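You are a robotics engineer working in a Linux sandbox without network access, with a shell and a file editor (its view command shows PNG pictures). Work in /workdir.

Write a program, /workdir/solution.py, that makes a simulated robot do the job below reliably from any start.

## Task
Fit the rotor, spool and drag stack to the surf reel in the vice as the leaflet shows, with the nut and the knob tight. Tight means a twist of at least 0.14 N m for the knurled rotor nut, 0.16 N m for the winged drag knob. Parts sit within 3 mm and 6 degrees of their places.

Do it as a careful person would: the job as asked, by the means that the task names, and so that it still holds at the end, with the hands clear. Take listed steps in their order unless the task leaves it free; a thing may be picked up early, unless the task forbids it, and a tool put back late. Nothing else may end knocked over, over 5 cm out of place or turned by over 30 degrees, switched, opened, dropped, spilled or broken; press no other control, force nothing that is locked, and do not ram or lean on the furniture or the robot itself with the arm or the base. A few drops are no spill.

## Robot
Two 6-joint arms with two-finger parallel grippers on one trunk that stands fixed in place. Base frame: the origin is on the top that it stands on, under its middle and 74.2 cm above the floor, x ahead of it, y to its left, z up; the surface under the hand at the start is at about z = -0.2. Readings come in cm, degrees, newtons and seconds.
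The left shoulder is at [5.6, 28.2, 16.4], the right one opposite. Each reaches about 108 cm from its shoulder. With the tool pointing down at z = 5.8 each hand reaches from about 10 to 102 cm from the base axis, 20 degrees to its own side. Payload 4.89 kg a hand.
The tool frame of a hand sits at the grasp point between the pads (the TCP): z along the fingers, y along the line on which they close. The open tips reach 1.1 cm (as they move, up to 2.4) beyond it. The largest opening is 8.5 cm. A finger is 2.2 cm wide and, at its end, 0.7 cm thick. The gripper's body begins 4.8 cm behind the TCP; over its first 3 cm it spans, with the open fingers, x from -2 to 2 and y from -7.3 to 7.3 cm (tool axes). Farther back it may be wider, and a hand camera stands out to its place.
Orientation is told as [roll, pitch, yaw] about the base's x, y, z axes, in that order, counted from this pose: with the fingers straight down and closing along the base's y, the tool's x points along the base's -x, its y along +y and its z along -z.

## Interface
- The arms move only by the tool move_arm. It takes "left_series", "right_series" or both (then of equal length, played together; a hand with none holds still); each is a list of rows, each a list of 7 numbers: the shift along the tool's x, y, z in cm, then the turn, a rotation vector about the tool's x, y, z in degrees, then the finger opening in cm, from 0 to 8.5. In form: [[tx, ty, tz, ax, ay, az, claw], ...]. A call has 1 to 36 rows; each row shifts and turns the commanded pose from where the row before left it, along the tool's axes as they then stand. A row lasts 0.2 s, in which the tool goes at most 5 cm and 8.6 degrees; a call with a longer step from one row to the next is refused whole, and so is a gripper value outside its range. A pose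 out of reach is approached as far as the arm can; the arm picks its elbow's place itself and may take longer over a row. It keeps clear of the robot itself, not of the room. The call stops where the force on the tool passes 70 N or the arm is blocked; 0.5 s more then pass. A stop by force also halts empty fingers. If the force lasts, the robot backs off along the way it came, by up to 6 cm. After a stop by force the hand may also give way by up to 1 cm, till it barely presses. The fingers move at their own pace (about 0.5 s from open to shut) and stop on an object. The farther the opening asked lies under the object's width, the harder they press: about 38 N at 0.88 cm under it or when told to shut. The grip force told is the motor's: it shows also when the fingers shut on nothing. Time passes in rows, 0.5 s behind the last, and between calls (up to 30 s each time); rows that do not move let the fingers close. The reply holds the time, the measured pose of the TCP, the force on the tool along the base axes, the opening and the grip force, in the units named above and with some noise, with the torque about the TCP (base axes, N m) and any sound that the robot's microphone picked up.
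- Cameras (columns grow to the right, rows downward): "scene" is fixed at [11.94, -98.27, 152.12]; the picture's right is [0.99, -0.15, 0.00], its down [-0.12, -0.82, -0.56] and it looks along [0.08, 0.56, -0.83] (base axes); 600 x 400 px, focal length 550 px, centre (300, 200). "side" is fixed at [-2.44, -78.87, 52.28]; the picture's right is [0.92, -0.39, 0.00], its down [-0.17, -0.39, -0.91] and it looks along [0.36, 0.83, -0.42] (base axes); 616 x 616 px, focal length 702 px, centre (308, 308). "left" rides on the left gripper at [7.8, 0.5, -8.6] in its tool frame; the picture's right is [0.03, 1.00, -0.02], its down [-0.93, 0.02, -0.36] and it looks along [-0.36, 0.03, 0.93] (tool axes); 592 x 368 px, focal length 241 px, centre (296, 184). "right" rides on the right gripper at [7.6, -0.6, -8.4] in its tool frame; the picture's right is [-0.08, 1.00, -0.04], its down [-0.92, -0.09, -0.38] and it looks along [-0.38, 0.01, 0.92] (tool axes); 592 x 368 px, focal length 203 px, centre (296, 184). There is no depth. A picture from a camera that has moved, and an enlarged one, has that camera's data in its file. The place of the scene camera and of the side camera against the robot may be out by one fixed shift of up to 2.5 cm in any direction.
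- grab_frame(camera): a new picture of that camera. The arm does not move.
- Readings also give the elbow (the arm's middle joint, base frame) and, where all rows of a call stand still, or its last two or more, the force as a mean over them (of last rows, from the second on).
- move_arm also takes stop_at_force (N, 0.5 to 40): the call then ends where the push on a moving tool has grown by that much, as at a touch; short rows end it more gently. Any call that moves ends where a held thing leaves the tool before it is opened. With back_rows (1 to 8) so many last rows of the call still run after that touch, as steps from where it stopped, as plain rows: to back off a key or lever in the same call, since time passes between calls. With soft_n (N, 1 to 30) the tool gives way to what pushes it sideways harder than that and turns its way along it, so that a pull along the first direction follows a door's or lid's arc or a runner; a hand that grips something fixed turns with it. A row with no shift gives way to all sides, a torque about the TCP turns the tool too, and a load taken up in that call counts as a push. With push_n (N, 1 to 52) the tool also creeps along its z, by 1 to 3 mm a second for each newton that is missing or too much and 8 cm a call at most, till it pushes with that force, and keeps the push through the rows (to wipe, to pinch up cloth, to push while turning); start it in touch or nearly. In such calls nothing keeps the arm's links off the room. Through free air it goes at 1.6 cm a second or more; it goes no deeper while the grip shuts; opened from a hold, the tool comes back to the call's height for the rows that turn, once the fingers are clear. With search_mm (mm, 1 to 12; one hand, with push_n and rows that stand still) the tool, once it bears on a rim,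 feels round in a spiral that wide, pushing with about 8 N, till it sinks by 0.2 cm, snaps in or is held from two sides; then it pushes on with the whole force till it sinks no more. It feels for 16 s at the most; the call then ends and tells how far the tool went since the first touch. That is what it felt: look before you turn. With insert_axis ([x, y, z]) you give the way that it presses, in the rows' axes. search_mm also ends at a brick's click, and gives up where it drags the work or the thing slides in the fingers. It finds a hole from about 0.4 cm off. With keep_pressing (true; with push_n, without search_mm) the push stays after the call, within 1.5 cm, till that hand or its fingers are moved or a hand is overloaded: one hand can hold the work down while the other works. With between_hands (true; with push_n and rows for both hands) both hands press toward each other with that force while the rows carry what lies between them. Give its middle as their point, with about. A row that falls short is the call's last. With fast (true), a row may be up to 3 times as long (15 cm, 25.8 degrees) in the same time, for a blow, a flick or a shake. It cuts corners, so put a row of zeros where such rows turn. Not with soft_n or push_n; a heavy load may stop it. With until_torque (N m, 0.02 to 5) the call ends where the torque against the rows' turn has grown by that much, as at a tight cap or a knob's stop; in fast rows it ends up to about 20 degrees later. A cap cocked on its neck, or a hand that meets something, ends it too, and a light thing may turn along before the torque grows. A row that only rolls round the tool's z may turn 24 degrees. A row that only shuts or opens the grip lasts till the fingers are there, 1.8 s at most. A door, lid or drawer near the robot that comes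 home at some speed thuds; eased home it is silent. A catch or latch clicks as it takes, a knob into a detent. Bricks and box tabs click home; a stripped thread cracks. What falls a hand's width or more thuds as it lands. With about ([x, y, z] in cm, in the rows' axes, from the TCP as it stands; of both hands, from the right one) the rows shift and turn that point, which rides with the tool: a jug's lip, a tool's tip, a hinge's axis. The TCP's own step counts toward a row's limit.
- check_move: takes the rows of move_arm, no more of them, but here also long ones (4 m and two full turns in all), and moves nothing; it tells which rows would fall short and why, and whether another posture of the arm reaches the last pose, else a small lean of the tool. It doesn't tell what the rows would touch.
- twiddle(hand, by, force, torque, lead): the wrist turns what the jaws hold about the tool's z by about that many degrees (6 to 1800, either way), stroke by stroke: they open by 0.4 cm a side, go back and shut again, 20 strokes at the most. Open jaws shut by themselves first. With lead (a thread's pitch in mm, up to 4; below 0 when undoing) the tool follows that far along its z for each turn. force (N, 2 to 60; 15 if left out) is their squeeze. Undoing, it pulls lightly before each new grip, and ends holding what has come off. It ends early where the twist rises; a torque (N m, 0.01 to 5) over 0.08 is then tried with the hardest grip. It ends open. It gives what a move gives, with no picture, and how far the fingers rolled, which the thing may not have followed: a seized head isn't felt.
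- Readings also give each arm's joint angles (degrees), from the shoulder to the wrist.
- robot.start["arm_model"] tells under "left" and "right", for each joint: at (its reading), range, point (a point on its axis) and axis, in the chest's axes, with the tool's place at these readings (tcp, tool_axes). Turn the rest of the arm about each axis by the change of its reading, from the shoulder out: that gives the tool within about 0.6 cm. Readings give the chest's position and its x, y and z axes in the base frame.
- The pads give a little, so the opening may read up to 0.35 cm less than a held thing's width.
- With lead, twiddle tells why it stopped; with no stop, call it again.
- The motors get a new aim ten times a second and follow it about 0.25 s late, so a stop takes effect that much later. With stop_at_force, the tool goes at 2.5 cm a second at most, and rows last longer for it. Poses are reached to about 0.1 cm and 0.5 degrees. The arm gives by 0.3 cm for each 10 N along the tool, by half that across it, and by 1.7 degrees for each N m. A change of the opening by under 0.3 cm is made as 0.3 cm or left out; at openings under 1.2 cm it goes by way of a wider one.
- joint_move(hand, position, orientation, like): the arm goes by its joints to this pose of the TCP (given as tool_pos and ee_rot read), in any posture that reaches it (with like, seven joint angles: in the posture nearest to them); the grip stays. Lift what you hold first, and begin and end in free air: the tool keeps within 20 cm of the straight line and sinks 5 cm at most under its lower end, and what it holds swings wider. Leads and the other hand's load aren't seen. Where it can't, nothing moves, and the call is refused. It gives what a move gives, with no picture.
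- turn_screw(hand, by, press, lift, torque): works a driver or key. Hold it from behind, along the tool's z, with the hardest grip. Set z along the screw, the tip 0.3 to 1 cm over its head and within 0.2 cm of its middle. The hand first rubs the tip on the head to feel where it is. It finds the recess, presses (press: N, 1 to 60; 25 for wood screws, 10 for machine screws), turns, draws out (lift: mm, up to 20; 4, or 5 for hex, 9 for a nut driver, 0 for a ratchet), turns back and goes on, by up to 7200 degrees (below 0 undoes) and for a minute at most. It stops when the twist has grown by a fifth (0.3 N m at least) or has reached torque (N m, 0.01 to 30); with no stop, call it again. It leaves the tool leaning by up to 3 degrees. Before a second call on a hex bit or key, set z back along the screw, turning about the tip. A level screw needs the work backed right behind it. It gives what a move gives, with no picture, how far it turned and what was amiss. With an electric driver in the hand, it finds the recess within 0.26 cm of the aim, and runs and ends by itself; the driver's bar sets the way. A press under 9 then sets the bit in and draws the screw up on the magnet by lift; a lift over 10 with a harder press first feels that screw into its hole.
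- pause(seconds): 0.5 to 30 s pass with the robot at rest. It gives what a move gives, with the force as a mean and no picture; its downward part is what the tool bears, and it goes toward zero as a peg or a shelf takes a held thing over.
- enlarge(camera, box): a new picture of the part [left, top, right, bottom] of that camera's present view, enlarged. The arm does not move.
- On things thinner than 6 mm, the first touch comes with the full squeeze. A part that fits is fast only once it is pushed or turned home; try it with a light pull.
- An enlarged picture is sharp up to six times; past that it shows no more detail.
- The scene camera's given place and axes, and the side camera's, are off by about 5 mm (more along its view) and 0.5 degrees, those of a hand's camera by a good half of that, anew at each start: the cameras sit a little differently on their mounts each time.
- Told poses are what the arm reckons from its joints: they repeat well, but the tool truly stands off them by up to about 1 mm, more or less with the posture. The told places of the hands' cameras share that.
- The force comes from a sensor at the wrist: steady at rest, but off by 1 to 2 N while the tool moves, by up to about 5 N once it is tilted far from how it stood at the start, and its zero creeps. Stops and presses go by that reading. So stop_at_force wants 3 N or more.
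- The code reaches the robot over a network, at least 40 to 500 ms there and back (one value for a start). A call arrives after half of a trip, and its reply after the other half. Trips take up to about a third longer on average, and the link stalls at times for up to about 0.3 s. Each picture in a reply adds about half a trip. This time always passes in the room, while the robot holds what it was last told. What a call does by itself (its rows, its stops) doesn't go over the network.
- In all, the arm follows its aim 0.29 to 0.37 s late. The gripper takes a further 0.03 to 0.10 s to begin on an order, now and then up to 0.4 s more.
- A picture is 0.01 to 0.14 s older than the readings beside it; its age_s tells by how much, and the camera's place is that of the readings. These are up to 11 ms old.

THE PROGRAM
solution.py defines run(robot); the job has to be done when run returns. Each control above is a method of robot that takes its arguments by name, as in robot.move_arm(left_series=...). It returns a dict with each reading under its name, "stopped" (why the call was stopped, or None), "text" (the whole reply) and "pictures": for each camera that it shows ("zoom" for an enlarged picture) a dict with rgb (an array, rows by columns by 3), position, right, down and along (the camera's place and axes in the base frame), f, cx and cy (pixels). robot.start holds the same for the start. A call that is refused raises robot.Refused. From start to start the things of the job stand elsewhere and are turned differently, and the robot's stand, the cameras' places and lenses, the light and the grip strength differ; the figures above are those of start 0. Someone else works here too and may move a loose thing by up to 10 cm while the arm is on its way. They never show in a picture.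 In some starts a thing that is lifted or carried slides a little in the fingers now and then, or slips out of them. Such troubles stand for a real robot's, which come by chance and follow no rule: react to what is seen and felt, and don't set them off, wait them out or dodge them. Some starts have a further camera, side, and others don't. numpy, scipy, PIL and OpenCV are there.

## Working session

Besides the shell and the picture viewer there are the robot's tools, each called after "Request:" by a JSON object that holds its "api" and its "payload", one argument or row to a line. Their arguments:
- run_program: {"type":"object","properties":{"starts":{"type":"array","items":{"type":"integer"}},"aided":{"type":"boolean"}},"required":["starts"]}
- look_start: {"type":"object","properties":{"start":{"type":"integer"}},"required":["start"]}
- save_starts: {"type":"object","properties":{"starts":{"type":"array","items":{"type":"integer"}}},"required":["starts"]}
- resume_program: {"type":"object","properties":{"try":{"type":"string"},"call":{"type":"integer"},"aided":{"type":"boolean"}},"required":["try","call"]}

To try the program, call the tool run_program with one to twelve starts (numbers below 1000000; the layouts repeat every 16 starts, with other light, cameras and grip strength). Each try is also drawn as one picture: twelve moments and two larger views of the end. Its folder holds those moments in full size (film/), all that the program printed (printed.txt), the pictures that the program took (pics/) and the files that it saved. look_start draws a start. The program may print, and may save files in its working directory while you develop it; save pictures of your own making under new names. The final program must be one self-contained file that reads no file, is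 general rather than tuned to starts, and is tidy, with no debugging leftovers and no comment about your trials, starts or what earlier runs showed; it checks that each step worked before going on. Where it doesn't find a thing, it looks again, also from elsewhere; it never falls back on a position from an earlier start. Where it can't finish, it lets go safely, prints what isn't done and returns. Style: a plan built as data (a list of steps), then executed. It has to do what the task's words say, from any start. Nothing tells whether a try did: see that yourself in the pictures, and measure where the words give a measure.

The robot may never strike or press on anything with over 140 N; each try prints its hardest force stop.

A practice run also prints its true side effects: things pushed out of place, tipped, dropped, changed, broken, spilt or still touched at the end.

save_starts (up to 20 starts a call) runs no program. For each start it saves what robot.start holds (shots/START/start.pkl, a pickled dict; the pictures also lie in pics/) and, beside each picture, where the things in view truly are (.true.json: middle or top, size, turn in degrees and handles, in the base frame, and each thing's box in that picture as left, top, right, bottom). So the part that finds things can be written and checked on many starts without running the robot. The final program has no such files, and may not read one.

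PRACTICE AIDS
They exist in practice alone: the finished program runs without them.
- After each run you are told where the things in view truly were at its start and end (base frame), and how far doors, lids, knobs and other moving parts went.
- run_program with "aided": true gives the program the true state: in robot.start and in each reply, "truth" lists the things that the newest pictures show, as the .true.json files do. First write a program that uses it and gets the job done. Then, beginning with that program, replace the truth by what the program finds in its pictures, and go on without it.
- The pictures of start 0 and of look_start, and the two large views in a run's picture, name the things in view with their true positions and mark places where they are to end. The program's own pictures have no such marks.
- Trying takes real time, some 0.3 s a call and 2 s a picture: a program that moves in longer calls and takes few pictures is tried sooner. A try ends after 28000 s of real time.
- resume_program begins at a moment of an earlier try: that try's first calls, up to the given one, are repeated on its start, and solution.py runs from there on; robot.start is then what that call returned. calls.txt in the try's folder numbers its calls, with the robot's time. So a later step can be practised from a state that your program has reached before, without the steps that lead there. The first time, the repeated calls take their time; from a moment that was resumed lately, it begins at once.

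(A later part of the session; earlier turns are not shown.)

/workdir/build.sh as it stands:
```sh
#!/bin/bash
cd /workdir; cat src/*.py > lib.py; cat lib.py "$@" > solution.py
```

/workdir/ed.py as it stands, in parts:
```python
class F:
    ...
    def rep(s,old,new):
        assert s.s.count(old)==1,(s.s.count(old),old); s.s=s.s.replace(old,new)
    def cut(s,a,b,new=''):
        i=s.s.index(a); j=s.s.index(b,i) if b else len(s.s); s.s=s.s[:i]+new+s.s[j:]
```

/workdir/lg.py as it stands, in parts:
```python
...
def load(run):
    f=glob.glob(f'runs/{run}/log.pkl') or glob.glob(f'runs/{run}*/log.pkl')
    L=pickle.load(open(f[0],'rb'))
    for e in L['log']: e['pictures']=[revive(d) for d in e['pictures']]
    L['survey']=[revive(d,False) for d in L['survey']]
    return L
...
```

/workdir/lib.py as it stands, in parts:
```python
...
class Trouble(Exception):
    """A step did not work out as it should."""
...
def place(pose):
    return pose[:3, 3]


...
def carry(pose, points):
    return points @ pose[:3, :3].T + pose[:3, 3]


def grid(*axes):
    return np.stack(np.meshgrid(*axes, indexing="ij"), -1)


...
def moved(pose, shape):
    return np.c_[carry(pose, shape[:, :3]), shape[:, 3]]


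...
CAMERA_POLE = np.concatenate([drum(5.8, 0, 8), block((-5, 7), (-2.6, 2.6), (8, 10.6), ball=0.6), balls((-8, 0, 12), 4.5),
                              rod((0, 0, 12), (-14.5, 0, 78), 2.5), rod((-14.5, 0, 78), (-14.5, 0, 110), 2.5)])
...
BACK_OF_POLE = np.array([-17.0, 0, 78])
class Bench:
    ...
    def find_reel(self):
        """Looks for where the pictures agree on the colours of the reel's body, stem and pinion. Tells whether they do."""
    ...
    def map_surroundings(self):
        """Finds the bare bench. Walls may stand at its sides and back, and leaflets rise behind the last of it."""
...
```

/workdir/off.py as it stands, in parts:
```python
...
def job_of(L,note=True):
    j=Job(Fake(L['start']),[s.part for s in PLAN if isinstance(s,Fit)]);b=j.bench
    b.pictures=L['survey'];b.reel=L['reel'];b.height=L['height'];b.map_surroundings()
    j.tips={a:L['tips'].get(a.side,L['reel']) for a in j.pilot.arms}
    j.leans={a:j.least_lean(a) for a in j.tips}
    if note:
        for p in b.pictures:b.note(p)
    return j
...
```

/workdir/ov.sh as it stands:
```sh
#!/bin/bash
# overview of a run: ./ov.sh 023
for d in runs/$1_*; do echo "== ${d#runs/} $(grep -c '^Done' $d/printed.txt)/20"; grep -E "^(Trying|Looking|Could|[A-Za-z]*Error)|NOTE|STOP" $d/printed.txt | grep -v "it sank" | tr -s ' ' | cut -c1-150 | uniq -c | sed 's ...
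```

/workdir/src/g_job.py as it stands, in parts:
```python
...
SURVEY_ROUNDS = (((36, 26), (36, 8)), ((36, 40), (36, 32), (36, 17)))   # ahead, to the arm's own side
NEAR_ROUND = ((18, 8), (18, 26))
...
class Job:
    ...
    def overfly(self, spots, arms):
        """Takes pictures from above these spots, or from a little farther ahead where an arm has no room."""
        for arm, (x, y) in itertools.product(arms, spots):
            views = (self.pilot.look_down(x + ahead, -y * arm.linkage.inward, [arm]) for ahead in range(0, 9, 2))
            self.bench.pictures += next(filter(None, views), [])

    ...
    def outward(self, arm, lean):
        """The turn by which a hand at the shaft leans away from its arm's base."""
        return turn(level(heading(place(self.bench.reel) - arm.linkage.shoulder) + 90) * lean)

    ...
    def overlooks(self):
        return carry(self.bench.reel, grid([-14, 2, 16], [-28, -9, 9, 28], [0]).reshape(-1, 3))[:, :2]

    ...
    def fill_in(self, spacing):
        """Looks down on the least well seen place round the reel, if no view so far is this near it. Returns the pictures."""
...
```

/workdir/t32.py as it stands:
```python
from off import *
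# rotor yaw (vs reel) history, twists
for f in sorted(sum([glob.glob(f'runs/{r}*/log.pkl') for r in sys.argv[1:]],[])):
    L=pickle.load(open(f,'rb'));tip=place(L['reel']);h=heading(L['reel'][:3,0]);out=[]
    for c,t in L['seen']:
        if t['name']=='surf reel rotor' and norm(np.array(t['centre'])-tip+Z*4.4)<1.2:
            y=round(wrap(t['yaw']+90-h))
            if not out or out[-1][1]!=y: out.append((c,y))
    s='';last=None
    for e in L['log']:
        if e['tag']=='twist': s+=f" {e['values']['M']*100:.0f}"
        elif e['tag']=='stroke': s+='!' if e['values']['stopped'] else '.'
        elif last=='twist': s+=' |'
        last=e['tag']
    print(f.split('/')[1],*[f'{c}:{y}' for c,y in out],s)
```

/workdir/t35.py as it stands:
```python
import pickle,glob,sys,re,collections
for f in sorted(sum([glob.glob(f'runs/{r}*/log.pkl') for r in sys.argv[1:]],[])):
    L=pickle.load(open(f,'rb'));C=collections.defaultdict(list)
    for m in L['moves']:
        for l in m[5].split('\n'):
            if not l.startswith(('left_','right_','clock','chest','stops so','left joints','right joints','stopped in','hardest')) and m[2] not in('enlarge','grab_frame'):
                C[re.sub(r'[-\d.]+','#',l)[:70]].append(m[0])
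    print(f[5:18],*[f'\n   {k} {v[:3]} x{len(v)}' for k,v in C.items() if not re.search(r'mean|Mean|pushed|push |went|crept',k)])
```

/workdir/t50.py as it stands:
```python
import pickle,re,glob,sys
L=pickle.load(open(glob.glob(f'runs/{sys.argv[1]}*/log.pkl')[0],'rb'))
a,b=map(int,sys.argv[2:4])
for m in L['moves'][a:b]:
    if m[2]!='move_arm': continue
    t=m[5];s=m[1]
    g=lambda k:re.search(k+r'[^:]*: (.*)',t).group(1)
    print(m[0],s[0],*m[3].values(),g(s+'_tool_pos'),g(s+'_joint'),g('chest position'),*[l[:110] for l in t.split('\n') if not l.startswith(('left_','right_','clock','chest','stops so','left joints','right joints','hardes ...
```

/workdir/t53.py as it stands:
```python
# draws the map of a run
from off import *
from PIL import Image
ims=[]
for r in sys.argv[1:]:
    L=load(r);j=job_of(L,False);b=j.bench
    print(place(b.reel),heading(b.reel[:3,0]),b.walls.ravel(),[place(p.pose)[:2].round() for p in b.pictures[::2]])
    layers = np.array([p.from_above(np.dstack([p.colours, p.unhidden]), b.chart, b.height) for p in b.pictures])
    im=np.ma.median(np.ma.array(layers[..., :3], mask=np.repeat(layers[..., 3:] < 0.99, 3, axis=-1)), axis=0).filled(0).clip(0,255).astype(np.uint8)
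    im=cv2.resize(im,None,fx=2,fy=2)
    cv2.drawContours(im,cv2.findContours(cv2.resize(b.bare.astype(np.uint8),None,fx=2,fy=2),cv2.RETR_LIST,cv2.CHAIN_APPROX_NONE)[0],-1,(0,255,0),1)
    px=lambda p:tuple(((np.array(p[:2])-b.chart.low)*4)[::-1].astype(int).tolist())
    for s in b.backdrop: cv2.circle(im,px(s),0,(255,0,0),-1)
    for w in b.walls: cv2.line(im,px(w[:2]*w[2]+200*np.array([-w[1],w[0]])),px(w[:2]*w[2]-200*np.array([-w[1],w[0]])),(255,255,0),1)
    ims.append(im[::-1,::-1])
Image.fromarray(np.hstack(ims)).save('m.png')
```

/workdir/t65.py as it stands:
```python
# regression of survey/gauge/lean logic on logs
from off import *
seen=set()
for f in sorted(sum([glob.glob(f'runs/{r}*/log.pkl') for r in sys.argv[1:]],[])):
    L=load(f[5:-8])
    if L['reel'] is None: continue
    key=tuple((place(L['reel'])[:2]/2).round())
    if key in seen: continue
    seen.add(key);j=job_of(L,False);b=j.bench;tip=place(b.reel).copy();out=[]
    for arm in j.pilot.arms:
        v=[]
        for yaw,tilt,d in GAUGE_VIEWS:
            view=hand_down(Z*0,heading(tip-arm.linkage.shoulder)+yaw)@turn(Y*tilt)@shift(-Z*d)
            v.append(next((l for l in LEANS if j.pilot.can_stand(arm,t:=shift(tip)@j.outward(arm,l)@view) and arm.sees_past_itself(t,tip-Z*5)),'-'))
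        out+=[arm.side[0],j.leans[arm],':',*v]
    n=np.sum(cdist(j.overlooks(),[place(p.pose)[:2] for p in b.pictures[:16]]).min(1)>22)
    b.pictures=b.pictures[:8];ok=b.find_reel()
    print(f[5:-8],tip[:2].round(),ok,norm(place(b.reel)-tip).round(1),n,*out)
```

```bash
cd /workdir && cp -r src old/src_063 && python - <<'E'
from ed import F
with F('d') as f:
    f.rep("BACK_OF_POLE = np.array([-17.0, 0, 78])\n",
          "ROBOTS_OUTLINE = np.r_[[[-17, 0, 78]], grid([-3.5, 15.5], [-51.5, 51.5], [0]).reshape(-1, 3)]   # the pole, the base plates\n")
    f.rep("self.pole, self.robots_back = moved(stand, CAMERA_POLE), carry(stand, BACK_OF_POLE)[:2]",
          "self.pole, self.robot = moved(stand, CAMERA_POLE), carry(stand, ROBOTS_OUTLINE)[:, :2]")
    f.rep("-self.robots_back[0] - 5]])","-self.robot[:, 0].min() - 5]])")
    f.rep("np.maximum(ends, outward @ self.robots_back)","np.maximum(ends, np.max(self.robot @ outward.T, axis=0))")
    f.rep('''    def across(self):''','''    def remoteness(self, spots):
        """How far these spots lie from the nearest one above which a picture was taken."""
        return cdist(np.atleast_2d(spots)[:, :2], [place(picture.pose)[:2] for picture in self.pictures]).min(1)

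    def across(self):''')
with F('g') as f:
    f.cut("        for spots in SURVEY_ROUNDS:\n","    def outward(self",'''        for spots in SURVEY_ROUNDS:
            self.overfly(spots, self.pilot.arms)
            if len(self.bench.pictures) > 4 and self.bench.find_reel() and self.bench.remoteness(place(self.bench.reel)) < 32:
                break
        if self.bench.reel is None:
            raise Trouble("the reel is not to be seen")
        self.bench.map_surroundings()
        self.overfly(NEAR_ROUND, self.pilot.arms[::-1])
        while self.fill_in(22):
            self.bench.find_reel()
        self.bench.find_reel()
        self.bench.map_surroundings()

''')
    f.rep("cdist(self.overlooks(), [place(picture.pose)[:2] for picture in self.bench.pictures]).min(1)","self.bench.remoteness(self.overlooks())")
E
cat ed.py; sed -n 55,80p src/g_job.py; cat runs/063_start6001/printed.txt | cut -c1-170 | grep -v "^ *$" | tail -70
```

```text
class F:
    def __init__(s,n): import glob; s.n=(glob.glob(f'src/{n}*')+[n])[0]; s.s=open(s.n).read()
    def __enter__(s): return s
    def __exit__(s,*a):
        if a[0] is None: open(s.n,'w').write(s.s)
    def rep(s,old,new):
        assert s.s.count(old)==1,(s.s.count(old),old); s.s=s.s.replace(old,new)
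    def cut(s,a,b,new=''):
        i=s.s.index(a); j=s.s.index(b,i) if b else len(s.s); s.s=s.s[:i]+new+s.s[j:]
        """Takes pictures from above these spots, or from a little farther ahead where an arm has no room."""
        for arm, (x, y) in itertools.product(arms, spots):
            views = (self.pilot.look_down(x + ahead, -y * arm.linkage.inward, [arm]) for ahead in range(0, 9, 2))
            self.bench.pictures += next(filter(None, views), [])

    def survey(self):
        """Finds the reel first. Only when that has told where walls may stand do the elbows go back for nearer views."""
        for spots in SURVEY_ROUNDS:
            self.overfly(spots, self.pilot.arms)
            if len(self.bench.pictures) > 4 and self.bench.find_reel() and self.bench.remoteness(place(self.bench.reel)) < 32:
                break
        if self.bench.reel is None:
            raise Trouble("the reel is not to be seen")
        self.bench.map_surroundings()
        self.overfly(NEAR_ROUND, self.pilot.arms[::-1])
        while self.fill_in(22):
            self.bench.find_reel()
        self.bench.find_reel()
        self.bench.map_surroundings()

    def outward(self, arm, lean):
        """The turn by which a hand at the shaft leans away from its arm's base."""
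        return turn(level(heading(place(self.bench.reel) - arm.linkage.shoulder) + 90) * lean)

    def least_lean(self, arm):
        """Nought, unless the reel stands so near to the arm's base that an upright hand would leave the elbow no room."""
Done: take stock of the parts.
  [2 c56 t104] inspect support=0.99 colour=0.99 foot=0.75 stance=0.0 at [ 28.57 -11.78   0.12] tilt 0.6 yaw 19.1 TRUE [28.6, -11.8] 0.2 tilt 0 yaw 169.0
  [3 c56 t104] grasp cost=0.02 side=right tilt=0.0 swing=None kind=Grip
  [4 c62 t114] hover support=0.99 at [ 28.57 -11.78   0.12] tilt 0.0 yaw 19.1 TRUE [28.6, -11.8] 0.2 tilt 0 yaw 169.0
  [5 c64 t118] gripped w=2.17 F=[-0.5 -0.2  1.2] g=34.9
  [6 c69 t126] held support=0.97 colour=0.96 d=[-0.06  0.1  -0.02] r=[-0.21  0.01  0.07] at [31.5   0.06 17.02] tilt 0.0 yaw 22.0 TRUE [31.5, 0.1] 17.0 tilt 0 yaw 172.0
  [7 c73 t132] down hit=False foot=-0.68 F=[ 0.1 -0.7 -0.8]
  [8 c74 t135] down foot=-4.64 F=[ 0.1 -0.1 -0.2]
  [9 c77 t138] seated support=0.8 colour=0.64 at [31.47  0.01  8.  ] tilt 0.6 yaw 22.0 TRUE [31.5, 0.0] 8.0 tilt 1 yaw 175.0
Done: fit the pinion bearing.
  [10 c81 t146] inspect support=0.92 colour=0.99 foot=-0.02 stance=0.0 at [ 22.95 -36.29  -0.65] tilt 1.0 yaw -1.8 TRUE [23.0, -36.3] -0.6 tilt 0 yaw 136.0
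  [11 c81 t146] grasp cost=0.6 side=right tilt=20.0 swing=None kind=Grip
  [12 c87 t160] hover support=0.83 at [ 22.95 -36.31  -0.65] tilt 0.0 yaw -1.8 TRUE [23.0, -36.3] -0.6 tilt 0 yaw 136.0
  [13 c89 t164] gripped w=2.76 F=[-0.2 -0.4  0.6] g=35.0
  [14 c94 t172] held support=0.8 colour=0.99 d=[ 0.   -0.1   0.02] r=[0.67 0.65 1.26] at [31.56 -0.16 16.96] tilt 1.6 yaw 21.3 TRUE [31.5, -0.1] 16.9 tilt 1 yaw 160.0
  [15 c98 t179] down hit=False foot=-0.82 F=[-0.9 -0.2  0. ]
  [16 c99 t183] down foot=-7.16 F=[ 0.3 -0.7  0.4]
  [17 c104 t195] pressed excess=-0.06 F=[0.1 0.6 1.2]
Done: fit the roller clutch.
  [18 c109 t202] inspect support=0.9 colour=1.0 foot=0.49 stance=0.0 at [35.47 -7.36 -0.14] tilt 18.1 yaw 6.1 TRUE [35.4, -7.0] -0.8 tilt 18 yaw -9.0
  [19 c109 t202] grasp cost=1.22 side=right tilt=50.0 swing=None kind=Grip
  [20 c115 t223] hover support=0.86 at [35.47 -7.36 -0.14] tilt 18.1 yaw 6.1 TRUE [35.4, -7.0] -0.8 tilt 18 yaw -9.0
  [21 c117 t226] gripped w=3.75 F=[ 1.2 -0.1 -0.4] g=35.1
  [22 c122 t234] held support=0.93 colour=0.93 d=[ 0.06  0.06 -0.06] r=[-1.09  0.22  0.9 ] at [31.51  0.02 17.08] tilt 0.0 yaw 5.3 TRUE [31.5, 0.1] 17.1 tilt 0 yaw -9.0
  [23 c126 t240] down hit=False foot=-0.84 F=[ 1.  -0.1 -1.7]
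  [24 c127 t245] down foot=-7.6 F=[1.  0.6 0.7]
  [25 c132 t258] pressed excess=-0.03 F=[-0.3  0.   1.7]
Done: fit the clutch hood.
  [26 c137 t266] inspect support=0.81 colour=1.0 foot=-0.1 stance=0.0 at [23.31  2.73 -0.74] tilt 0.2 yaw 56.2 TRUE [23.7, 3.4] -0.6 tilt 0 yaw -34.0
  [27 c137 t266] grasp cost=0.09 side=right tilt=0.0 swing=None kind=Grip
  [28 c143 t278] hover support=0.83 at [23.32  2.72 -0.74] tilt 0.0 yaw 56.2 TRUE [23.7, 3.4] -0.6 tilt 0 yaw -34.0
  [29 c145 t283] gripped w=0.93 F=[ 0.2 -0.2  0.6] g=34.8
TOPPLED [27.2 -7.4  9.4] [0.85 0.4  0.34]
Looking again: experiment.
  [30 c158 t310] inspect support=0.86 colour=1.0 foot=-0.08 stance=0.0 at [23.66 -7.23 -0.71] tilt 0.3 yaw 49.2 TRUE [24.2, -6.6] -0.6 tilt 0 yaw -40.0
  [31 c158 t310] inspect support=0.69 colour=0.26 foot=-0.02 stance=90.0 at [24.08 -9.3  -0.65] tilt 67.6 yaw -79.3 TRUE [24.2, -6.6] -0.6 tilt 0 yaw -40.0
  [32 c158 t310] grasp cost=0.27 side=right tilt=0.0 swing=None kind=Grip
  [33 c164 t331] hover support=0.81 at [23.65 -7.24 -0.71] tilt 0.0 yaw 49.2 TRUE [24.2, -6.6] -0.6 tilt 0 yaw -40.0
  [34 c166 t336] gripped w=0.87 F=[ 0.6 -0.2  1.5] g=34.4
TOPPLED [ 28.3 -12.2   9.4] [0.9  0.25 0.34]
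Looking again: experiment.
  [35 c178 t357] changes n=[[20.0, -16.7, 1.2], [26.6, -15.5, 1.1], [35.7, -8.1, 0.8]]
  [36 c182 t364] inspect support=0.53 colour=0.99 foot=0.75 stance=0.0 at [ 24.33 -15.65   0.11] tilt 11.7 yaw 138.7 TRUE [23.5, -15.2] -1.2 tilt 16 yaw 21.0
  [37 c182 t364] inspect support=0.43 colour=0.47 foot=1.79 stance=90.0 at [ 21.32 -15.55   1.15] tilt 5.9 yaw -14.2 TRUE [23.5, -15.2] -1.2 tilt 16 yaw 21.0
  [38 c186 t385] inspect support=0.89 colour=1.0 foot=0.71 stance=0.0 at [ 24.59 -15.71   0.07] tilt 16.7 yaw 109.6 TRUE [23.5, -15.2] -1.2 tilt 16 yaw 21.0
  [39 c186 t385] inspect support=0.47 colour=0.0 foot=0.69 stance=90.0 at [ 24.36 -11.81   0.06] tilt 12.1 yaw -86.9 TRUE [23.5, -15.2] -1.2 tilt 16 yaw 21.0
  [40 c190 t402] inspect support=0.88 colour=0.99 foot=0.68 stance=0.0 at [ 24.58 -15.69   0.04] tilt 16.5 yaw 109.8 TRUE [23.5, -15.2] -1.2 tilt 16 yaw 21.0
  [41 c190 t402] inspect support=0.47 colour=0.68 foot=0.25 stance=90.0 at [ 24.79 -15.39  -0.38] tilt 14.0 yaw 59.8 TRUE [23.5, -15.2] -1.2 tilt 16 yaw 21.0
  [42 c190 t402] grasp cost=0.08 side=right tilt=0.0 swing=None kind=Grip
  [43 c196 t428] hover support=0.78 at [ 24.58 -15.69   0.04] tilt 16.5 yaw 109.8 TRUE [23.5, -15.2] -1.2 tilt 16 yaw 21.0
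  [44 c198 t433] gripped w=0.93 F=[ 0.1 -0.6  1.4] g=34.6
     NOTE 202 heard: thud
     NOTE 203 heard: thud
TOPPLED [20.2 -3.2  9.4] [-0.77 -0.54  0.34]
Looking again: experiment.
  [45 c211 t460] inspect support=0.82 colour=1.0 foot=-0.06 stance=0.0 at [20.84 -6.36 -0.7 ] tilt 0.4 yaw -99.1
  [46 c211 t460] inspect support=0.46 colour=0.54 foot=0.57 stance=90.0 at [22.53 -5.73 -0.06] tilt 6.9 yaw 48.1
  [47 c211 t460] grasp cost=0.14 side=right tilt=0.0 swing=None kind=Grip
  [48 c217 t480] hover support=0.8 at [20.84 -6.38 -0.7 ] tilt 0.0 yaw -99.1
  [49 c219 t484] gripped w=0.93 F=[ 0.1 -0.4  0.9] g=34.7
  [50 c224 t494] held support=0.79 colour=0.95 d=[-0.01  0.25  0.19] r=[-3.72  0.12  0.2 ] at [31.43 -0.25 16.75] tilt 3.9 yaw 6.5
  [51 c226 t495] held support=0.79 colour=0.95 d=[-0.01  0.01  0.01] r=[-0.26 -0.05  0.02] at [31.45  0.06 17.07] tilt 0.0 yaw 7.5
  [52 c230 t501] down hit=False foot=-0.73 F=[ 0.3 -0.2 -1. ]
  [53 c231 t506] down foot=-7.34 F=[-0.5  0.8  0.7]
  [54 c237 t525] pressed excess=-0.06 F=[ 0.4 -0.5  0.3]
  [55 c242 t533] aligned error=-0.57 at [31.44 -0.03  8.62] tilt 0.3 yaw 6.4
Done: fit the surf reel rotor.
Could not go on: experiment over.
Not done: go on; fit the knurled rotor nut; tighten the knurled rotor nut; fit the click wheel; fit the surf reel spool; fit the carbon drag disc; fit the steel drag disc
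real 610 s, cpu 105 s
```

```bash
cd /workdir && cat x18.py; python t50.py 063_start6001 190 206 | cut -c1-200
```

```text
# experiment: on ordinary stands the rotor is toppled three times, and the plan ends after it
_thread = Job.thread; _n = [0]
def _drop(job, arm, step):
    b = job.bench
    if step.part is not ROTOR or b.reel[1, 3] > 40 or _n[0] >= 3: return _thread(job, arm, step)
    _n[0] += 1; rng = np.random.default_rng(int(abs(arm.tool[0, 3]) * 1e4)); o = job.pilot.surroundings(arm)
    for _ in range(3000):
        pose = shift(np.r_[place(b.reel)[:2] + rng.uniform(-1, 1, 2) * [14, 25], b.height + 10]) @ turn(Z * rng.uniform(0, 360)) @ turn(level(rng.uniform(0, 360)) * 70)
        tool = pose @ inverse(arm.load[1])
        if job.pilot.room(arm, tool, hand_boxes(4), o) > 1.5 and gap_between(balls(ROTOR.middle(pose) - Z * 8, 6), o) > 1: break
    job.pilot.travel(arm, tool); arm.release(4); arm.glide(tool @ shift(-Z * 4)); job.back_out(arm)
    print("TOPPLED", place(pose).round(1), pose[2, :3].round(2))
    raise Lost("experiment")
Job.thread = _drop
def _end(job):
    if job.bench.reel[1, 3] < 40: raise Trouble("experiment over")
PLAN.insert(PLAN.index(FIT_ROTOR) + 1, Do("go on", _end))
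191 r [24.15, -15.55, 14.66] [35.6, -28.9, 0.0, 146.9, 133.5, 95.8, 105.0] [-0.02, -0.0, 16.4]
192 r 4.5 [25.55, -15.0, 9.87] [35.0, -18.7, 0.0, 150.4, 146.7, 95.9, 104.3] [-0.02, -0.0, 16.4]
193 r [25.58, -15.1, 9.88] [34.4, -19.2, 0.0, 151.1, 147.5, 95.3, 103.3] [-0.02, -0.0, 16.4]
194 r [25.52, -15.01, 9.96] [34.7, -19.2, 0.0, 150.8, 147.3, 95.6, 104.1] [-0.02, -0.0, 16.4]
195 r [25.56, -15.11, 9.88] [35.0, -18.9, 0.0, 150.8, 147.4, 96.1, 104.2] [-0.02, -0.0, 16.4]
197 r 4.5 [26.26, -14.86, 7.29] [34.1, -12.6, 0.0, 152.6, 155.6, 95.4, 103.5] [-0.02, -0.0, 16.4]
198 r [26.24, -14.86, 7.33] [34.1, -12.7, 0.0, 152.5, 155.1, 95.3, 103.5] [-0.02, -0.0, 16.4]
199 r [26.23, -14.84, 7.63] [34.1, -13.4, 0.0, 152.4, 154.6, 95.4, 103.5] [-0.02, -0.0, 16.4]
200 r [24.5, -15.33, 13.39] [35.5, -26.4, 0.0, 148.0, 137.0, 95.8, 104.9] [-0.02, -0.0, 16.4]
201 r [20.77, -9.28, 13.64] [2.1, -5.3, 0.0, 141.5, 79.7, 39.2, -117.5] [-0.02, -0.0, 16.4]
202 r [20.76, -9.28, 13.64] [2.1, -5.3, 0.0, 141.5, 79.6, 39.2, -117.5] [-0.02, -0.0, 16.4] heard: thud
203 r [23.08, -12.37, 15.02] [-4.1, -5.4, 0.0, 138.4, 72.3, 44.1, -122.9] [-0.02, -0.0, 16.4] heard: thud
204 r [24.66, -14.65, 16.04] [-8.1, -5.2, 0.0, 135.9, 68.2, 47.6, -125.5] [-0.02, -0.0, 16.4]
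205 r [27.57, -13.4, 37.28] [26.9, -10.6, 0.0, 93.0, 62.4, 84.4, 21.3] [-0.02, -0.0, 16.4]
```

```bash
cd /workdir && ./build.sh x_trace.py && python t65.py 063 052_start9 2>&1 | tail -12; python - <<'E'
from off import *
for r in ('063_start6010','052_start9','063_start176','052_start189'):
    L=load(r);j=job_of(L,False);print(r,L['walls'][:,2],j.bench.walls[:,2], j.bench.remoteness(place(j.bench.reel)))
E
```

```text
052_start9 [55. 23.] True 0.3 1 l 0 : - 0 0 0 - 0 r 0 : 0 - 0 0 0 -
063_start176 [23. 49.] True 0.4 6 l 6 : 12 12 8 6 0 6 r 0 : - - - - - -
063_start6001 [31.  0.] True 0.7 0 l 0 : 0 0 0 0 0 0 r 0 : 0 0 0 0 0 0
063_start6002 [27.  4.] True 0.6 0 l 0 : 0 0 0 0 0 0 r 0 : 0 0 0 0 0 0
063_start6003 [32. -1.] True 0.3 0 l 0 : 0 0 0 0 0 0 r 0 : 0 0 0 0 0 0
063_start6004 [30. -5.] True 0.9 0 l 0 : 0 0 0 0 0 0 r 0 : 0 0 0 0 0 0
063_start6006 [29. -2.] True 0.9 1 l 0 : 0 0 0 0 0 0 r 0 : 0 0 0 0 0 0
063_start6007 [25. -4.] True 0.5 1 l 0 : 0 0 0 0 0 0 r 0 : 0 0 0 0 0 0
063_start6010 [22. 73.] True 0.0 11 l 0 : - - - - 0 - r 0 : - - - - - -
063_start6010 [52.36 69.47 72.33] [53.78 69.47 72.33] [48.86]
052_start9 [126.17  72.85   8.62] [125.66  72.85   9.61] [9.21]
063_start176 [ 75.89  71.23 106.5 ] [ 75.89  71.23 106.5 ] [9.34]
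052_start189 [83.66 76.86 97.77] [83.66 76.42 97.86] [6.3]
```

```bash
cd /workdir && python - <<'E'
from ed import F
with F('d') as f:
    f.cut("ROBOTS_OUTLINE =","\n\n\nclass Bench","ROBOTS_OUTLINE = np.array([[-17, 0, 78], [6, -52, 0], [6, 52, 0]])   # the back of the pole, the sides of the arms")
E
./build.sh x_trace.py; python - <<'E'
from off import *
for r in ('063_start6010','052_start9','063_start176','052_start189'):
    L=load(r);j=job_of(L,False);print(r,L['walls'][:,2],j.bench.walls[:,2], j.bench.remoteness(place(j.bench.reel)))
E
```

```text
063_start6010 [52.36 69.47 72.33] [52.36 69.47 72.33] [48.86]
052_start9 [126.17  72.85   8.62] [125.66  72.85   8.62] [9.21]
063_start176 [ 75.89  71.23 106.5 ] [ 75.89  71.23 106.5 ] [9.34]
052_start189 [83.66 76.86 97.77] [83.66 76.42 97.86] [6.3]
```

Request:
{"api": "run_program", "payload": {
  "starts": [6010,6008,6023,6028,6013,4089,6015,6014],
  "aided": true
}}

```text
start 6010: the program ran to its end; ended at 119 s after 44 calls; force stops 0; side effects: none; picture: runs/064_start6010/film.png
truly, at the start (base frame, cm): pinion bearing middle [18.2, 57.1, 1.0], turned 178.0 degrees; roller clutch middle [17.0, 70.4, 0.6], turned 17.0 degrees; clutch hood middle [1.7, 55.2, 0.8], turned -29.0 degrees; surf reel rotor middle [4.6, 82.8, 2.7], turned -131.0 degrees; click wheel middle [30.6, 82.7, 0.2], turned -83.0 degrees; surf reel spool middle [36.9, 49.4, 2.8], turned 96.0 degrees; carbon drag disc middle [21.6, 105.5, 1.5], turned 107.0 degrees; steel drag disc middle [23.6, 92.3, 1.5], turned 80.0 degrees; carbon drag disc middle [30.5, 93.3, 1.5], turned 93.0 degrees; bronze drag disc middle [22.6, 98.9, 1.5], turned -76.0 degrees; carbon drag disc middle [29.6, 99.9, 1.5],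 turned 121.0 degrees; pressure plate middle [28.5, 106.6, 1.7], turned 89.0 degrees; knurled rotor nut middle [10.0, 71.1, 0.5], turned 109.0 degrees; winged drag knob middle [6.7, 93.8, 1.0], turned -92.0 degrees; leaflet middle [54.2, 9.9, 13.1], turned -86.0 degrees; twin knob handle middle [35.1, -5.5, 2.9], turned -86.0 degrees
truly, at the end (base frame, cm): pinion bearing middle [18.2, 57.1, 1.0], turned 178.0 degrees; roller clutch middle [17.0, 70.4, 0.6], turned 17.0 degrees; clutch hood middle [1.7, 55.2, 0.8], turned -29.0 degrees; surf reel rotor middle [4.6, 82.8, 2.7], turned -131.0 degrees; click wheel middle [30.6, 82.7, 0.2], turned -83.0 degrees; surf reel spool middle [36.9, 49.4, 2.8], turned 96.0 degrees; carbon drag disc middle [21.6, 105.5, 1.5], turned 107.0 degrees; steel drag disc middle [23.6, 92.3, 1.5], turned 80.0 degrees; carbon drag disc middle [30.5, 93.3, 1.5], turned 93.0 degrees; bronze drag disc middle [22.6, 98.9, 1.5], turned -76.0 degrees; carbon drag disc middle [29.6, 99.9, 1.5], turned 121.0 degrees; pressure plate middle [28.5, 106.6, 1.7], turned 89.0 degrees; knurled rotor nut middle [10.0, 71.1, 0.5], turned 109.0 degrees; winged drag knob middle [6.7, 93.8, 1.0], turned -92.0 degrees

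start 6008: the program ran to its end; ended at 1268 s after 679 calls; force stops 0; side effects: none; picture: runs/064_start6008/film.png
truly, at the start (base frame, cm): pinion bearing middle [31.7, 3.4, 1.1], turned 53.0 degrees; roller clutch middle [11.9, 9.1, 0.7], turned 101.0 degrees; clutch hood middle [37.0, 2.6, 1.6], turned -157.0 degrees; surf reel rotor middle [14.8, -9.5, 2.8], turned -152.0 degrees; click wheel middle [33.7, 17.2, 0.8], turned -15.0 degrees; surf reel spool middle [27.3, -17.0, 2.6], turned 14.0 degrees; carbon drag disc middle [28.1, 23.6, 1.6], turned -65.0 degrees; steel drag disc middle [27.4, 30.2, 1.6], turned -62.0 degrees; carbon drag disc middle [35.1, 24.3, 1.6], turned 103.0 degrees; bronze drag disc middle [34.5, 30.9, 1.6], turned -81.0 degrees; carbon drag disc middle [26.8, 36.9, 1.6], turned -90.0 degrees; pressure plate middle [33.7, 37.6, 1.8], turned -110.0 degrees; knurled rotor nut middle [22.2, 10.3, 0.6], turned -137.0 degrees; winged drag knob middle [20.3, 50.8, 1.1], turned -124.0 degrees; leaflet middle [58.2, 13.3, 13.2], turned -77.0 degrees; white parts board middle [37.1, -5.9, 0.7], turned -93.0 degrees
truly, at the end (base frame, cm): pinion bearing middle [26.9, 10.6, 8.9], turned 65.0 degrees; roller clutch middle [26.9, 10.7, 10.1], turned 100.0 degrees; clutch hood middle [26.9, 10.7, 9.8], turned -160.0 degrees; surf reel rotor middle [27.6, 10.8, 12.1], turned -79.0 degrees; click wheel middle [26.9, 10.6, 13.1], turned -74.0 degrees; surf reel spool middle [26.9, 10.6, 13.5], turned -100.0 degrees; carbon drag disc middle [26.9, 10.6, 14.0], turned -54.0 degrees; steel drag disc middle [26.9, 10.6, 14.1], turned 4.0 degrees; carbon drag disc middle [26.9, 10.6, 14.3], turned 129.0 degrees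; bronze drag disc middle [26.9, 10.6, 14.4], turned -79.0 degrees; carbon drag disc middle [26.9, 10.6, 14.6], turned -48.0 degrees; pressure plate middle [26.9, 10.6, 15.0], turned -163.0 degrees; knurled rotor nut middle [26.9, 10.6, 12.0], turned -78.0 degrees; winged drag knob middle [26.9, 10.6, 16.5], turned -103.0 degrees

start 6023: the program ran to its end; ended at 1230 s after 660 calls; force stops 0; side effects: none; picture: runs/064_start6023/film.png
truly, at the start (base frame, cm): pinion bearing middle [21.6, -4.5, 1.5], turned -104.0 degrees; roller clutch middle [27.3, -22.3, 1.5], turned 163.0 degrees; clutch hood middle [26.5, -17.9, 1.6], turned 68.0 degrees; surf reel rotor middle [39.2, -13.1, 3.4], turned 36.0 degrees; click wheel middle [15.3, 7.2, 0.3], turned 41.0 degrees; surf reel spool middle [27.4, -10.8, 2.9], turned 134.0 degrees; carbon drag disc middle [42.7, 18.3, 1.6], turned 103.0 degrees; steel drag disc middle [33.7, 30.4, 1.6], turned 89.0 degrees; carbon drag disc middle [35.9, 17.1, 1.6], turned 88.0 degrees; bronze drag disc middle [41.6, 24.9, 1.6], turned -54.0 degrees; carbon drag disc middle [34.7, 23.8, 1.6], turned 120.0 degrees; pressure plate middle [40.5, 31.5, 1.8], turned -90.0 degrees; knurled rotor nut middle [27.9, 14.6, 1.4], turned 84.0 degrees; winged drag knob middle [7.6, 15.8, 1.0], turned 166.0 degrees; leaflet middle [59.7, 3.1, 13.1], turned -82.0 degrees; white parts board middle [35.0, 23.8, 0.9], turned -81.0 degrees
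truly, at the end (base frame, cm): pinion bearing middle [29.7, 1.0, 8.9], turned -110.0 degrees; roller clutch middle [29.7, 1.0, 10.1], turned 168.0 degrees; clutch hood middle [29.7, 1.0, 9.8], turned 71.0 degrees; surf reel rotor middle [30.5, 1.1, 12.1], turned -85.0 degrees; click wheel middle [29.7, 0.9, 13.1], turned 36.0 degrees; surf reel spool middle [29.7, 1.0, 13.5], turned 91.0 degrees; carbon drag disc middle [29.7, 1.0, 13.9], turned -114.0 degrees; steel drag disc middle [29.7, 1.0, 14.1], turned 157.0 degrees; carbon drag disc middle [29.7, 0.9, 14.2], turned 152.0 degrees; bronze drag disc middle [29.7, 1.0, 14.4], turned -57.0 degrees; carbon drag disc middle [29.7, 1.0, 14.6], turned -58.0 degrees; pressure plate middle [29.7, 1.0, 14.9], turned -104.0 degrees; knurled rotor nut middle [29.7, 1.0, 12.0], turned 73.0 degrees; winged drag knob middle [29.7, 1.0, 16.5], turned 177.0 degrees

start 6028: the program ran to its end; ended at 1280 s after 691 calls; force stops 0; side effects: none; picture: runs/064_start6028/film.png
truly, at the start (base frame, cm): pinion bearing middle [12.7, 0.2, 1.0], turned 171.0 degrees; roller clutch middle [10.2, 26.9, 0.6], turned 173.0 degrees; clutch hood middle [23.9, 2.8, 1.5], turned 130.0 degrees; surf reel rotor middle [30.7, 7.7, 3.5], turned 26.0 degrees; click wheel middle [36.2, 55.0, 0.2], turned -113.0 degrees; surf reel spool middle [19.6, 7.2, 2.8], turned -179.0 degrees; carbon drag disc middle [33.7, 38.5, 1.5], turned -112.0 degrees; steel drag disc middle [32.6, 31.9, 1.5], turned -117.0 degrees; carbon drag disc middle [27.7, 46.2, 1.5], turned -116.0 degrees; bronze drag disc middle [26.7, 39.6, 1.5], turned 72.0 degrees; carbon drag disc middle [25.7, 33.0, 1.5], turned -118.0 degrees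; pressure plate middle [34.7, 45.1, 1.7], turned 70.0 degrees; knurled rotor nut middle [20.5, 36.3, 1.3], turned 40.0 degrees; winged drag knob middle [2.3, 30.4, 1.0], turned 29.0 degrees; leaflet middle [53.2, 28.1, 13.1], turned -80.0 degrees; white parts board middle [24.0, -0.4, 0.6], turned -59.0 degrees
truly, at the end (base frame, cm): pinion bearing middle [23.6, 19.5, 8.8], turned 174.0 degrees; roller clutch middle [23.6, 19.5, 10.0], turned -158.0 degrees; clutch hood middle [23.6, 19.5, 9.7], turned 139.0 degrees; surf reel rotor middle [24.3, 19.6, 12.0], turned -83.0 degrees; surf reel spool middle [23.6, 19.6, 13.4], turned -67.0 degrees; carbon drag disc middle [23.6, 19.5, 14.5], turned -121.0 degrees; bronze drag disc middle [23.6, 19.5, 14.3], turned 85.0 degrees; carbon drag disc middle [23.6, 19.5, 13.9], turned -80.0 degrees; pressure plate middle [23.6, 19.6, 14.9], turned -134.0 degrees; winged drag knob middle [23.6, 19.6, 16.4], turned 31.0 degrees

start 6013: the program ran to its end; ended at 1349 s after 683 calls; force stops 0; side effects: none; picture: runs/064_start6013/film.png
truly, at the start (base frame, cm): pinion bearing middle [28.7, 20.1, 1.5], turned -95.0 degrees; roller clutch middle [50.5, 25.5, 1.2], turned 70.0 degrees; clutch hood middle [34.0, 2.8, 1.6], turned 13.0 degrees; surf reel rotor middle [48.4, 12.1, 3.1], turned -113.0 degrees; click wheel middle [38.1, 42.1, 0.3], turned -158.0 degrees; surf reel spool middle [10.2, 14.9, 2.1], turned 53.0 degrees; carbon drag disc middle [45.3, 49.2, 1.6], turned 98.0 degrees; steel drag disc middle [37.8, 62.3, 1.6], turned -74.0 degrees; carbon drag disc middle [38.1, 55.7, 1.6], turned -100.0 degrees; bronze drag disc middle [38.2, 48.9, 1.6], turned -78.0 degrees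; carbon drag disc middle [45.1, 55.9, 1.6], turned 81.0 degrees; pressure plate middle [44.8, 62.6, 1.8], turned -79.0 degrees; knurled rotor nut middle [54.4, 47.1, 0.6], turned -82.0 degrees; winged drag knob middle [52.5, 39.3, 1.0], turned -125.0 degrees; white parts board middle [35.3, 11.6, 0.7], turned -95.0 degrees; leaflet middle [66.6, 30.2, 13.2], turned -97.0 degrees
truly, at the end (base frame, cm): pinion bearing middle [36.8, 32.4, 8.9], turned -88.0 degrees; roller clutch middle [36.8, 32.4, 10.1], turned 81.0 degrees; clutch hood middle [36.8, 32.3, 9.8], turned 24.0 degrees; surf reel rotor middle [37.6, 32.3, 12.1], turned -99.0 degrees; click wheel middle [36.8, 32.4, 13.1], turned -171.0 degrees; surf reel spool middle [36.8, 32.4, 13.5], turned 136.0 degrees; carbon drag disc middle [36.8, 32.4, 14.3], turned -175.0 degrees; steel drag disc middle [36.8, 32.4, 14.1], turned -65.0 degrees; carbon drag disc middle [36.7, 32.4, 14.6], turned -97.0 degrees; bronze drag disc middle [36.8, 32.4, 14.4], turned -71.0 degrees; carbon drag disc middle [36.7, 32.4, 14.0], turned 0.0 degrees; pressure plate middle [36.8, 32.4, 14.9], turned -88.0 degrees; knurled rotor nut middle [36.8, 32.4, 12.0], turned -77.0 degrees; winged drag knob middle [36.8, 32.4, 16.5], turned -124.0 degrees

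start 4089: the program ran to its end; ended at 1223 s after 704 calls; force stops 0; side effects: none; picture: runs/064_start4089/film.png
truly, at the start (base frame, cm): pinion bearing middle [28.2, 18.9, 1.1], turned -105.0 degrees; roller clutch middle [28.4, 37.2, 0.3], turned -178.0 degrees; clutch hood middle [14.5, 11.6, 0.4], turned 117.0 degrees; surf reel rotor middle [39.0, 5.2, 3.2], turned -175.0 degrees; click wheel middle [39.2, 43.1, -0.1], turned -90.0 degrees; surf reel spool middle [44.0, -3.3, 1.7], turned 157.0 degrees; carbon drag disc middle [40.2, 49.5, 1.2], turned -94.0 degrees; steel drag disc middle [47.0, 47.8, 1.2], turned 71.0 degrees; carbon drag disc middle [41.7, 56.0, 1.2], turned -97.0 degrees; bronze drag disc middle [48.6, 54.3, 1.2], turned 91.0 degrees; carbon drag disc middle [43.4, 62.4, 1.2], turned -99.0 degrees; pressure plate middle [50.2, 60.8, 1.4], turned 78.0 degrees; knurled rotor nut middle [16.0, 32.1, 0.2], turned -101.0 degrees; winged drag knob middle [12.7, 62.9, 0.6], turned -177.0 degrees; white parts board middle [33.2, 9.4, 0.3], turned -105.0 degrees
truly, at the end (base frame, cm): pinion bearing middle [34.8, 34.0, 8.5], turned -104.0 degrees; roller clutch middle [34.8, 33.9, 9.7], turned 171.0 degrees; clutch hood middle [34.7, 33.9, 9.4], turned 122.0 degrees; surf reel rotor middle [35.6, 33.9, 11.7], turned -97.0 degrees; click wheel middle [34.8, 33.9, 12.7], turned -88.0 degrees; surf reel spool middle [34.8, 34.0, 13.1], turned -127.0 degrees; carbon drag disc middle [34.8, 33.9, 13.5], turned -101.0 degrees; steel drag disc middle [34.8, 33.9, 13.7], turned 92.0 degrees; carbon drag disc middle [34.8, 34.0, 14.2], turned -120.0 degrees; bronze drag disc middle [34.7, 33.9, 14.0], turned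 24.0 degrees; carbon drag disc middle [34.8, 34.0, 13.8], turned -146.0 degrees; pressure plate middle [34.8, 34.0, 14.5], turned 64.0 degrees; knurled rotor nut middle [34.8, 34.0, 11.6], turned -165.0 degrees; winged drag knob middle [34.8, 34.0, 16.1], turned -168.0 degrees

start 6015: the program ran to its end; ended at 1355 s after 655 calls; force stops 0; side effects: none; picture: runs/064_start6015/film.png
truly, at the start (base frame, cm): pinion bearing middle [22.2, -7.1, 0.6], turned 62.0 degrees; roller clutch middle [43.8, -16.2, 0.1], turned -116.0 degrees; clutch hood middle [33.7, -26.0, 1.1], turned 34.0 degrees; surf reel rotor middle [25.5, -24.2, 3.1], turned 54.0 degrees; click wheel middle [18.0, -2.3, -0.2], turned 104.0 degrees; surf reel spool middle [10.3, -24.8, 1.5], turned 62.0 degrees; carbon drag disc middle [39.8, 13.5, 1.0], turned -86.0 degrees; steel drag disc middle [31.0, 17.7, 1.0], turned -78.0 degrees; carbon drag disc middle [37.6, 19.9, 1.0], turned -45.0 degrees; carbon drag disc middle [29.0, 24.1, 1.0], turned 127.0 degrees; pressure plate middle [35.6, 26.2, 1.3], turned -84.0 degrees; knurled rotor nut middle [44.0, -9.8, 0.1], turned -39.0 degrees; winged drag knob middle [3.1, 22.8, 0.5], turned 123.0 degrees; leaflet middle [57.8, -5.8, 12.6], turned -94.0 degrees; white parts board middle [29.6, -17.4, 0.2], turned -91.0 degrees; white parts board middle [31.4, 17.8, 0.3], turned -72.0 degrees
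truly, at the end (base frame, cm): pinion bearing middle [28.1, -0.6, 8.4], turned 64.0 degrees; roller clutch middle [28.1, -0.7, 9.5], turned -139.0 degrees; clutch hood middle [28.1, -0.7, 9.3], turned 28.0 degrees; surf reel rotor middle [28.9, -0.7, 11.5], turned -94.0 degrees; click wheel middle [28.1, -0.7, 12.5], turned 104.0 degrees; surf reel spool middle [28.1, -0.6, 13.0], turned -173.0 degrees; carbon drag disc middle [28.1, -0.7, 13.7], turned -75.0 degrees; steel drag disc middle [28.1, -0.6, 13.6], turned -64.0 degrees; carbon drag disc middle [28.1, -0.6, 14.0], turned -47.0 degrees; carbon drag disc middle [28.1, -0.6, 13.4], turned -177.0 degrees; pressure plate middle [28.0, -0.6, 14.4], turned 11.0 degrees; knurled rotor nut middle [28.1, -0.6, 11.4], turned -178.0 degrees; winged drag knob middle [28.1, -0.6, 15.9], turned 125.0 degrees

start 6014: the program ran to its end; ended at 1838 s after 815 calls; force stops 0; side effects: none; picture: runs/064_start6014/film.png
truly, at the start (base frame, cm): pinion bearing middle [20.5, -10.2, 0.3], turned 25.0 degrees; roller clutch middle [12.9, -8.7, -0.1], turned 22.0 degrees; clutch hood middle [41.5, -14.5, 0.0], turned 12.0 degrees; surf reel rotor middle [2.9, -19.7, 2.0], turned -83.0 degrees; click wheel middle [29.1, 25.1, 0.3], turned 25.0 degrees; surf reel spool middle [40.3, -25.0, 1.8], turned 132.0 degrees; carbon drag disc middle [36.1, 14.8, 0.7], turned -71.0 degrees; steel drag disc middle [42.3, 22.2, 0.7], turned -74.0 degrees; carbon drag disc middle [35.4, 21.5, 0.7], turned -81.0 degrees; bronze drag disc middle [43.0, 15.5, 0.7], turned -93.0 degrees; carbon drag disc middle [34.7, 28.2, 0.7], turned 99.0 degrees; pressure plate middle [41.8, 28.8, 1.0], turned -70.0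 degrees; knurled rotor nut middle [16.4, 4.7, -0.2], turned 176.0 degrees; winged drag knob middle [23.6, 2.2, 0.2], turned 171.0 degrees; leaflet middle [57.4, 1.7, 12.3], turned -93.0 degrees; white parts board middle [28.4, -19.3, -0.1], turned -84.0 degrees
truly, at the end (base frame, cm): pinion bearing middle [27.4, -0.6, 8.1], turned 7.0 degrees; roller clutch middle [27.3, -0.6, 9.3], turned 18.0 degrees; clutch hood middle [27.3, -0.5, 9.0], turned -18.0 degrees; surf reel rotor middle [28.1, -0.7, 11.3], turned -95.0 degrees; click wheel middle [27.3, -0.6, 12.3], turned 21.0 degrees; surf reel spool middle [27.3, -0.6, 12.7], turned -149.0 degrees; carbon drag disc middle [27.3, -0.6, 13.4], turned -122.0 degrees; steel drag disc middle [27.3, -0.6, 13.3], turned -71.0 degrees; carbon drag disc middle [27.3, -0.6, 13.1], turned -24.0 degrees; bronze drag disc middle [27.4, -0.6, 13.6], turned -86.0 degrees; carbon drag disc middle [27.3, -0.5, 13.7], turned 100.0 degrees; pressure plate middle [27.3, -0.5, 14.1], turned -136.0 degrees; knurled rotor nut middle [27.3, -0.6, 11.2], turned 156.0 degrees; winged drag knob middle [27.3, -0.6, 15.6], turned -178.0 degrees
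```

```bash
cd /workdir; ./ov.sh 064 | cut -c1-200; python t32.py 064; python t35.py 064 | grep -v "head pan"; cat runs/064_start6010/printed.txt | cut -c1-200 | head; python t50.py 064_start6010 1 44 | cut -c1-140; python t53.py 064_start6010
```

```text
== 064_start4089 20/20
 NOTE 78 left hand out of reach, approached as far as the arm can: row 12 (row 12: the arm would meet the robot's body; short by 0.1 cm and 0.0 degree
Looking again: the click wheel has been moved.
== 064_start6008 20/20
== 064_start6010 1/20
Could not measure the reel: the left arm has no clear way.
== 064_start6013 20/20
Looking again: the click wheel has been moved.
== 064_start6014 20/20
 NOTE 150 heard: thud
 STOP 150 stopped in row 8 (right hand): the held thing left the tool; the comma [12.98 -4.86 24.25]
Looking again: a part slipped out of the fingers.
== 064_start6015 20/20
== 064_start6023 20/20
 STOP 182 stopped in row 4 (right hand): the held thing left the tool; the comma [27.92 14.64 8.48]
Looking again: a part slipped out of the fingers.
== 064_start6028 20/20
064_start4089 164:0 293:-106 326:2 ............! 10 12 16 20 19 23 |! 20 20 22 24 |............! 24 27 |
064_start6008 157:0 285:-18 310:0 ............! 20 22 |! 20 22 22 16 18 15 17 22 |...........! 20 24 29 |
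064_start6010 
064_start6013 159:0 ............! 8 9 13 16 16 19 18 20 18 19 13 13 22 |............! 26 28 |
064_start6014 294:-1 ............! 18 20 22 |...........! 22 22 26 |
064_start6015 157:-2 ............! 16 26 |............! 16 19 25 28 |
064_start6023 158:0 ............! 21 20 23 |............! 20 27 |
064_start6028 160:0 288:-48 313:-2 ............! 12 22 |! 13 14 16 21 18 20 20 23 |............! 20 24 28 |
064_start4089 
   left hand out of reach, approached as far as the arm can: row # (row # [78] x1
064_start6008
064_start6010 
064_start6013
064_start6014 
   heard: thud [150] x1
064_start6015
064_start6023
064_start6028
Done: survey the bench.
Could not measure the reel: the left arm has no clear way.
Not done: measure the reel; take stock of the parts; fit the pinion bearing; fit the roller clutch; fit the clutch hood; fit the surf reel rotor; fit the knurled rotor nut; tighten the knurled rotor n
real 785 s, cpu 565 s
                                                                                                                                                                                                        
2 l [38.96, 25.68, 37.14] [2.6, -2.6, 0.0, 86.4, 53.9, 86.6, -1.9] [0.0, 0.0, 16.41] head pan, tilt: [60.6, 43.9]
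5 l [38.94, 7.66, 37.09] [22.7, 9.3, 0.0, 74.5, 55.9, 76.8, 16.3] [0.0, 0.0, 16.41] head pan, tilt: [60.6, 43.9]
8 l [45.5, 28.83, 98.85] [-0.9, -6.4, 0.0, 34.5, 108.1, 89.1, 0.0] [0.0, 0.0, 16.41] head pan, tilt: [60.6, 43.9]
9 r [40.32, -26.64, 36.97] [3.3, -4.2, 0.0, 87.8, 59.6, 90.1, 3.2] [0.0, 0.0, 16.41] head pan, tilt: [60.6, 43.9]
12 r [40.12, -8.56, 37.0] [23.9, 7.9, 0.0, 75.6, 60.7, 82.0, 21.5] [0.0, 0.0, 16.41] head pan, tilt: [60.6, 43.9]
15 r [45.49, -28.78, 98.86] [-0.7, -6.2, 0.0, 34.1, 107.8, 89.4, 0.1] [0.0, 0.0, 16.41] head pan, tilt: [60.6, 43.9]
16 l [38.96, 39.57, 37.16] [-15.5, -6.2, 0.0, 89.8, 53.9, 95.4, -17.4] [0.0, 0.0, 16.41] head pan, tilt: [60.6, 43.9]
19 l [38.94, 31.62, 37.07] [-4.9, -4.5, 0.0, 88.4, 53.3, 90.7, -8.5] [0.0, 0.0, 16.41] head pan, tilt: [60.6, 43.9]
22 l [38.94, 16.63, 37.23] [13.2, 2.5, 0.0, 81.5, 54.8, 81.1, 7.8] [0.0, 0.0, 16.41] head pan, tilt: [60.6, 43.9]
25 l [45.58, 28.79, 98.86] [-1.0, -6.4, 0.0, 34.5, 108.2, 88.7, -0.2] [0.0, 0.0, 16.41] head pan, tilt: [60.6, 43.9]
26 r [40.16, -40.57, 37.02] [-15.1, -8.5, 0.0, 91.8, 60.5, 97.4, -13.8] [0.0, 0.0, 16.41] head pan, tilt: [60.6, 43.9]
29 r [39.99, -32.55, 36.91] [-4.4, -6.8, 0.0, 90.3, 59.3, 93.2, -4.5] [0.0, 0.0, 16.41] head pan, tilt: [60.6, 43.9]
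32 r [40.16, -17.63, 36.95] [14.2, 0.8, 0.0, 83.1, 60.4, 85.7, 13.1] [0.0, 0.0, 16.41] head pan, tilt: [60.6, 43.9]
35 r [45.78, -28.71, 98.88] [-0.5, -5.6, 0.0, 33.2, 107.1, 89.5, 0.0] [0.0, 0.0, 16.41] head pan, tilt: [60.6, 43.9]
36 l [20.9, 7.62, 37.16] [32.8, -9.7, 0.0, 93.9, 59.2, 72.1, 25.3] [0.0, 0.0, 16.41] head pan, tilt: [60.6, 43.9]
39 l [20.88, 25.63, 37.14] [4.2, -26.1, 0.0, 103.6, 47.2, 85.7, -0.1] [0.0, 0.0, 16.41] head pan, tilt: [60.6, 43.9]
42 l [20.9, 25.64, 37.14] [4.2, -26.1, 0.0, 103.6, 47.3, 85.7, -0.1] [0.0, 0.0, 16.41] head pan, tilt: [60.6, 43.9]
43 l [22.47, 25.78, 39.74] [3.7, -23.3, 0.0, 98.2, 44.6, 85.9, -0.5] [0.0, 0.0, 16.41] head pan, tilt: [60.6, 43.9]
44 l [45.31, 28.46, 99.03] [0.4, -6.1, 0.0, 34.0, 108.2, 90.3, -0.1] [0.0, 0.0, 16.41] head pan, tilt: [60.6, 43.9]
[22.25 74.5  16.6 ] 4.0 [ 0.07 -1.   52.29  1.    0.07 57.18 -0.07  1.   96.55] [array([36., 26.]), array([36.,  8.]), array([ 36., -26.]), array([36., -8.]), array([36., 40.]), array([36., 32.]), array([36., 17.]), array([ 36., -40.]), array([ 36., -32.]), array([ 36., -17.]), array([18.,  8.]), array([18., 26.])]
```

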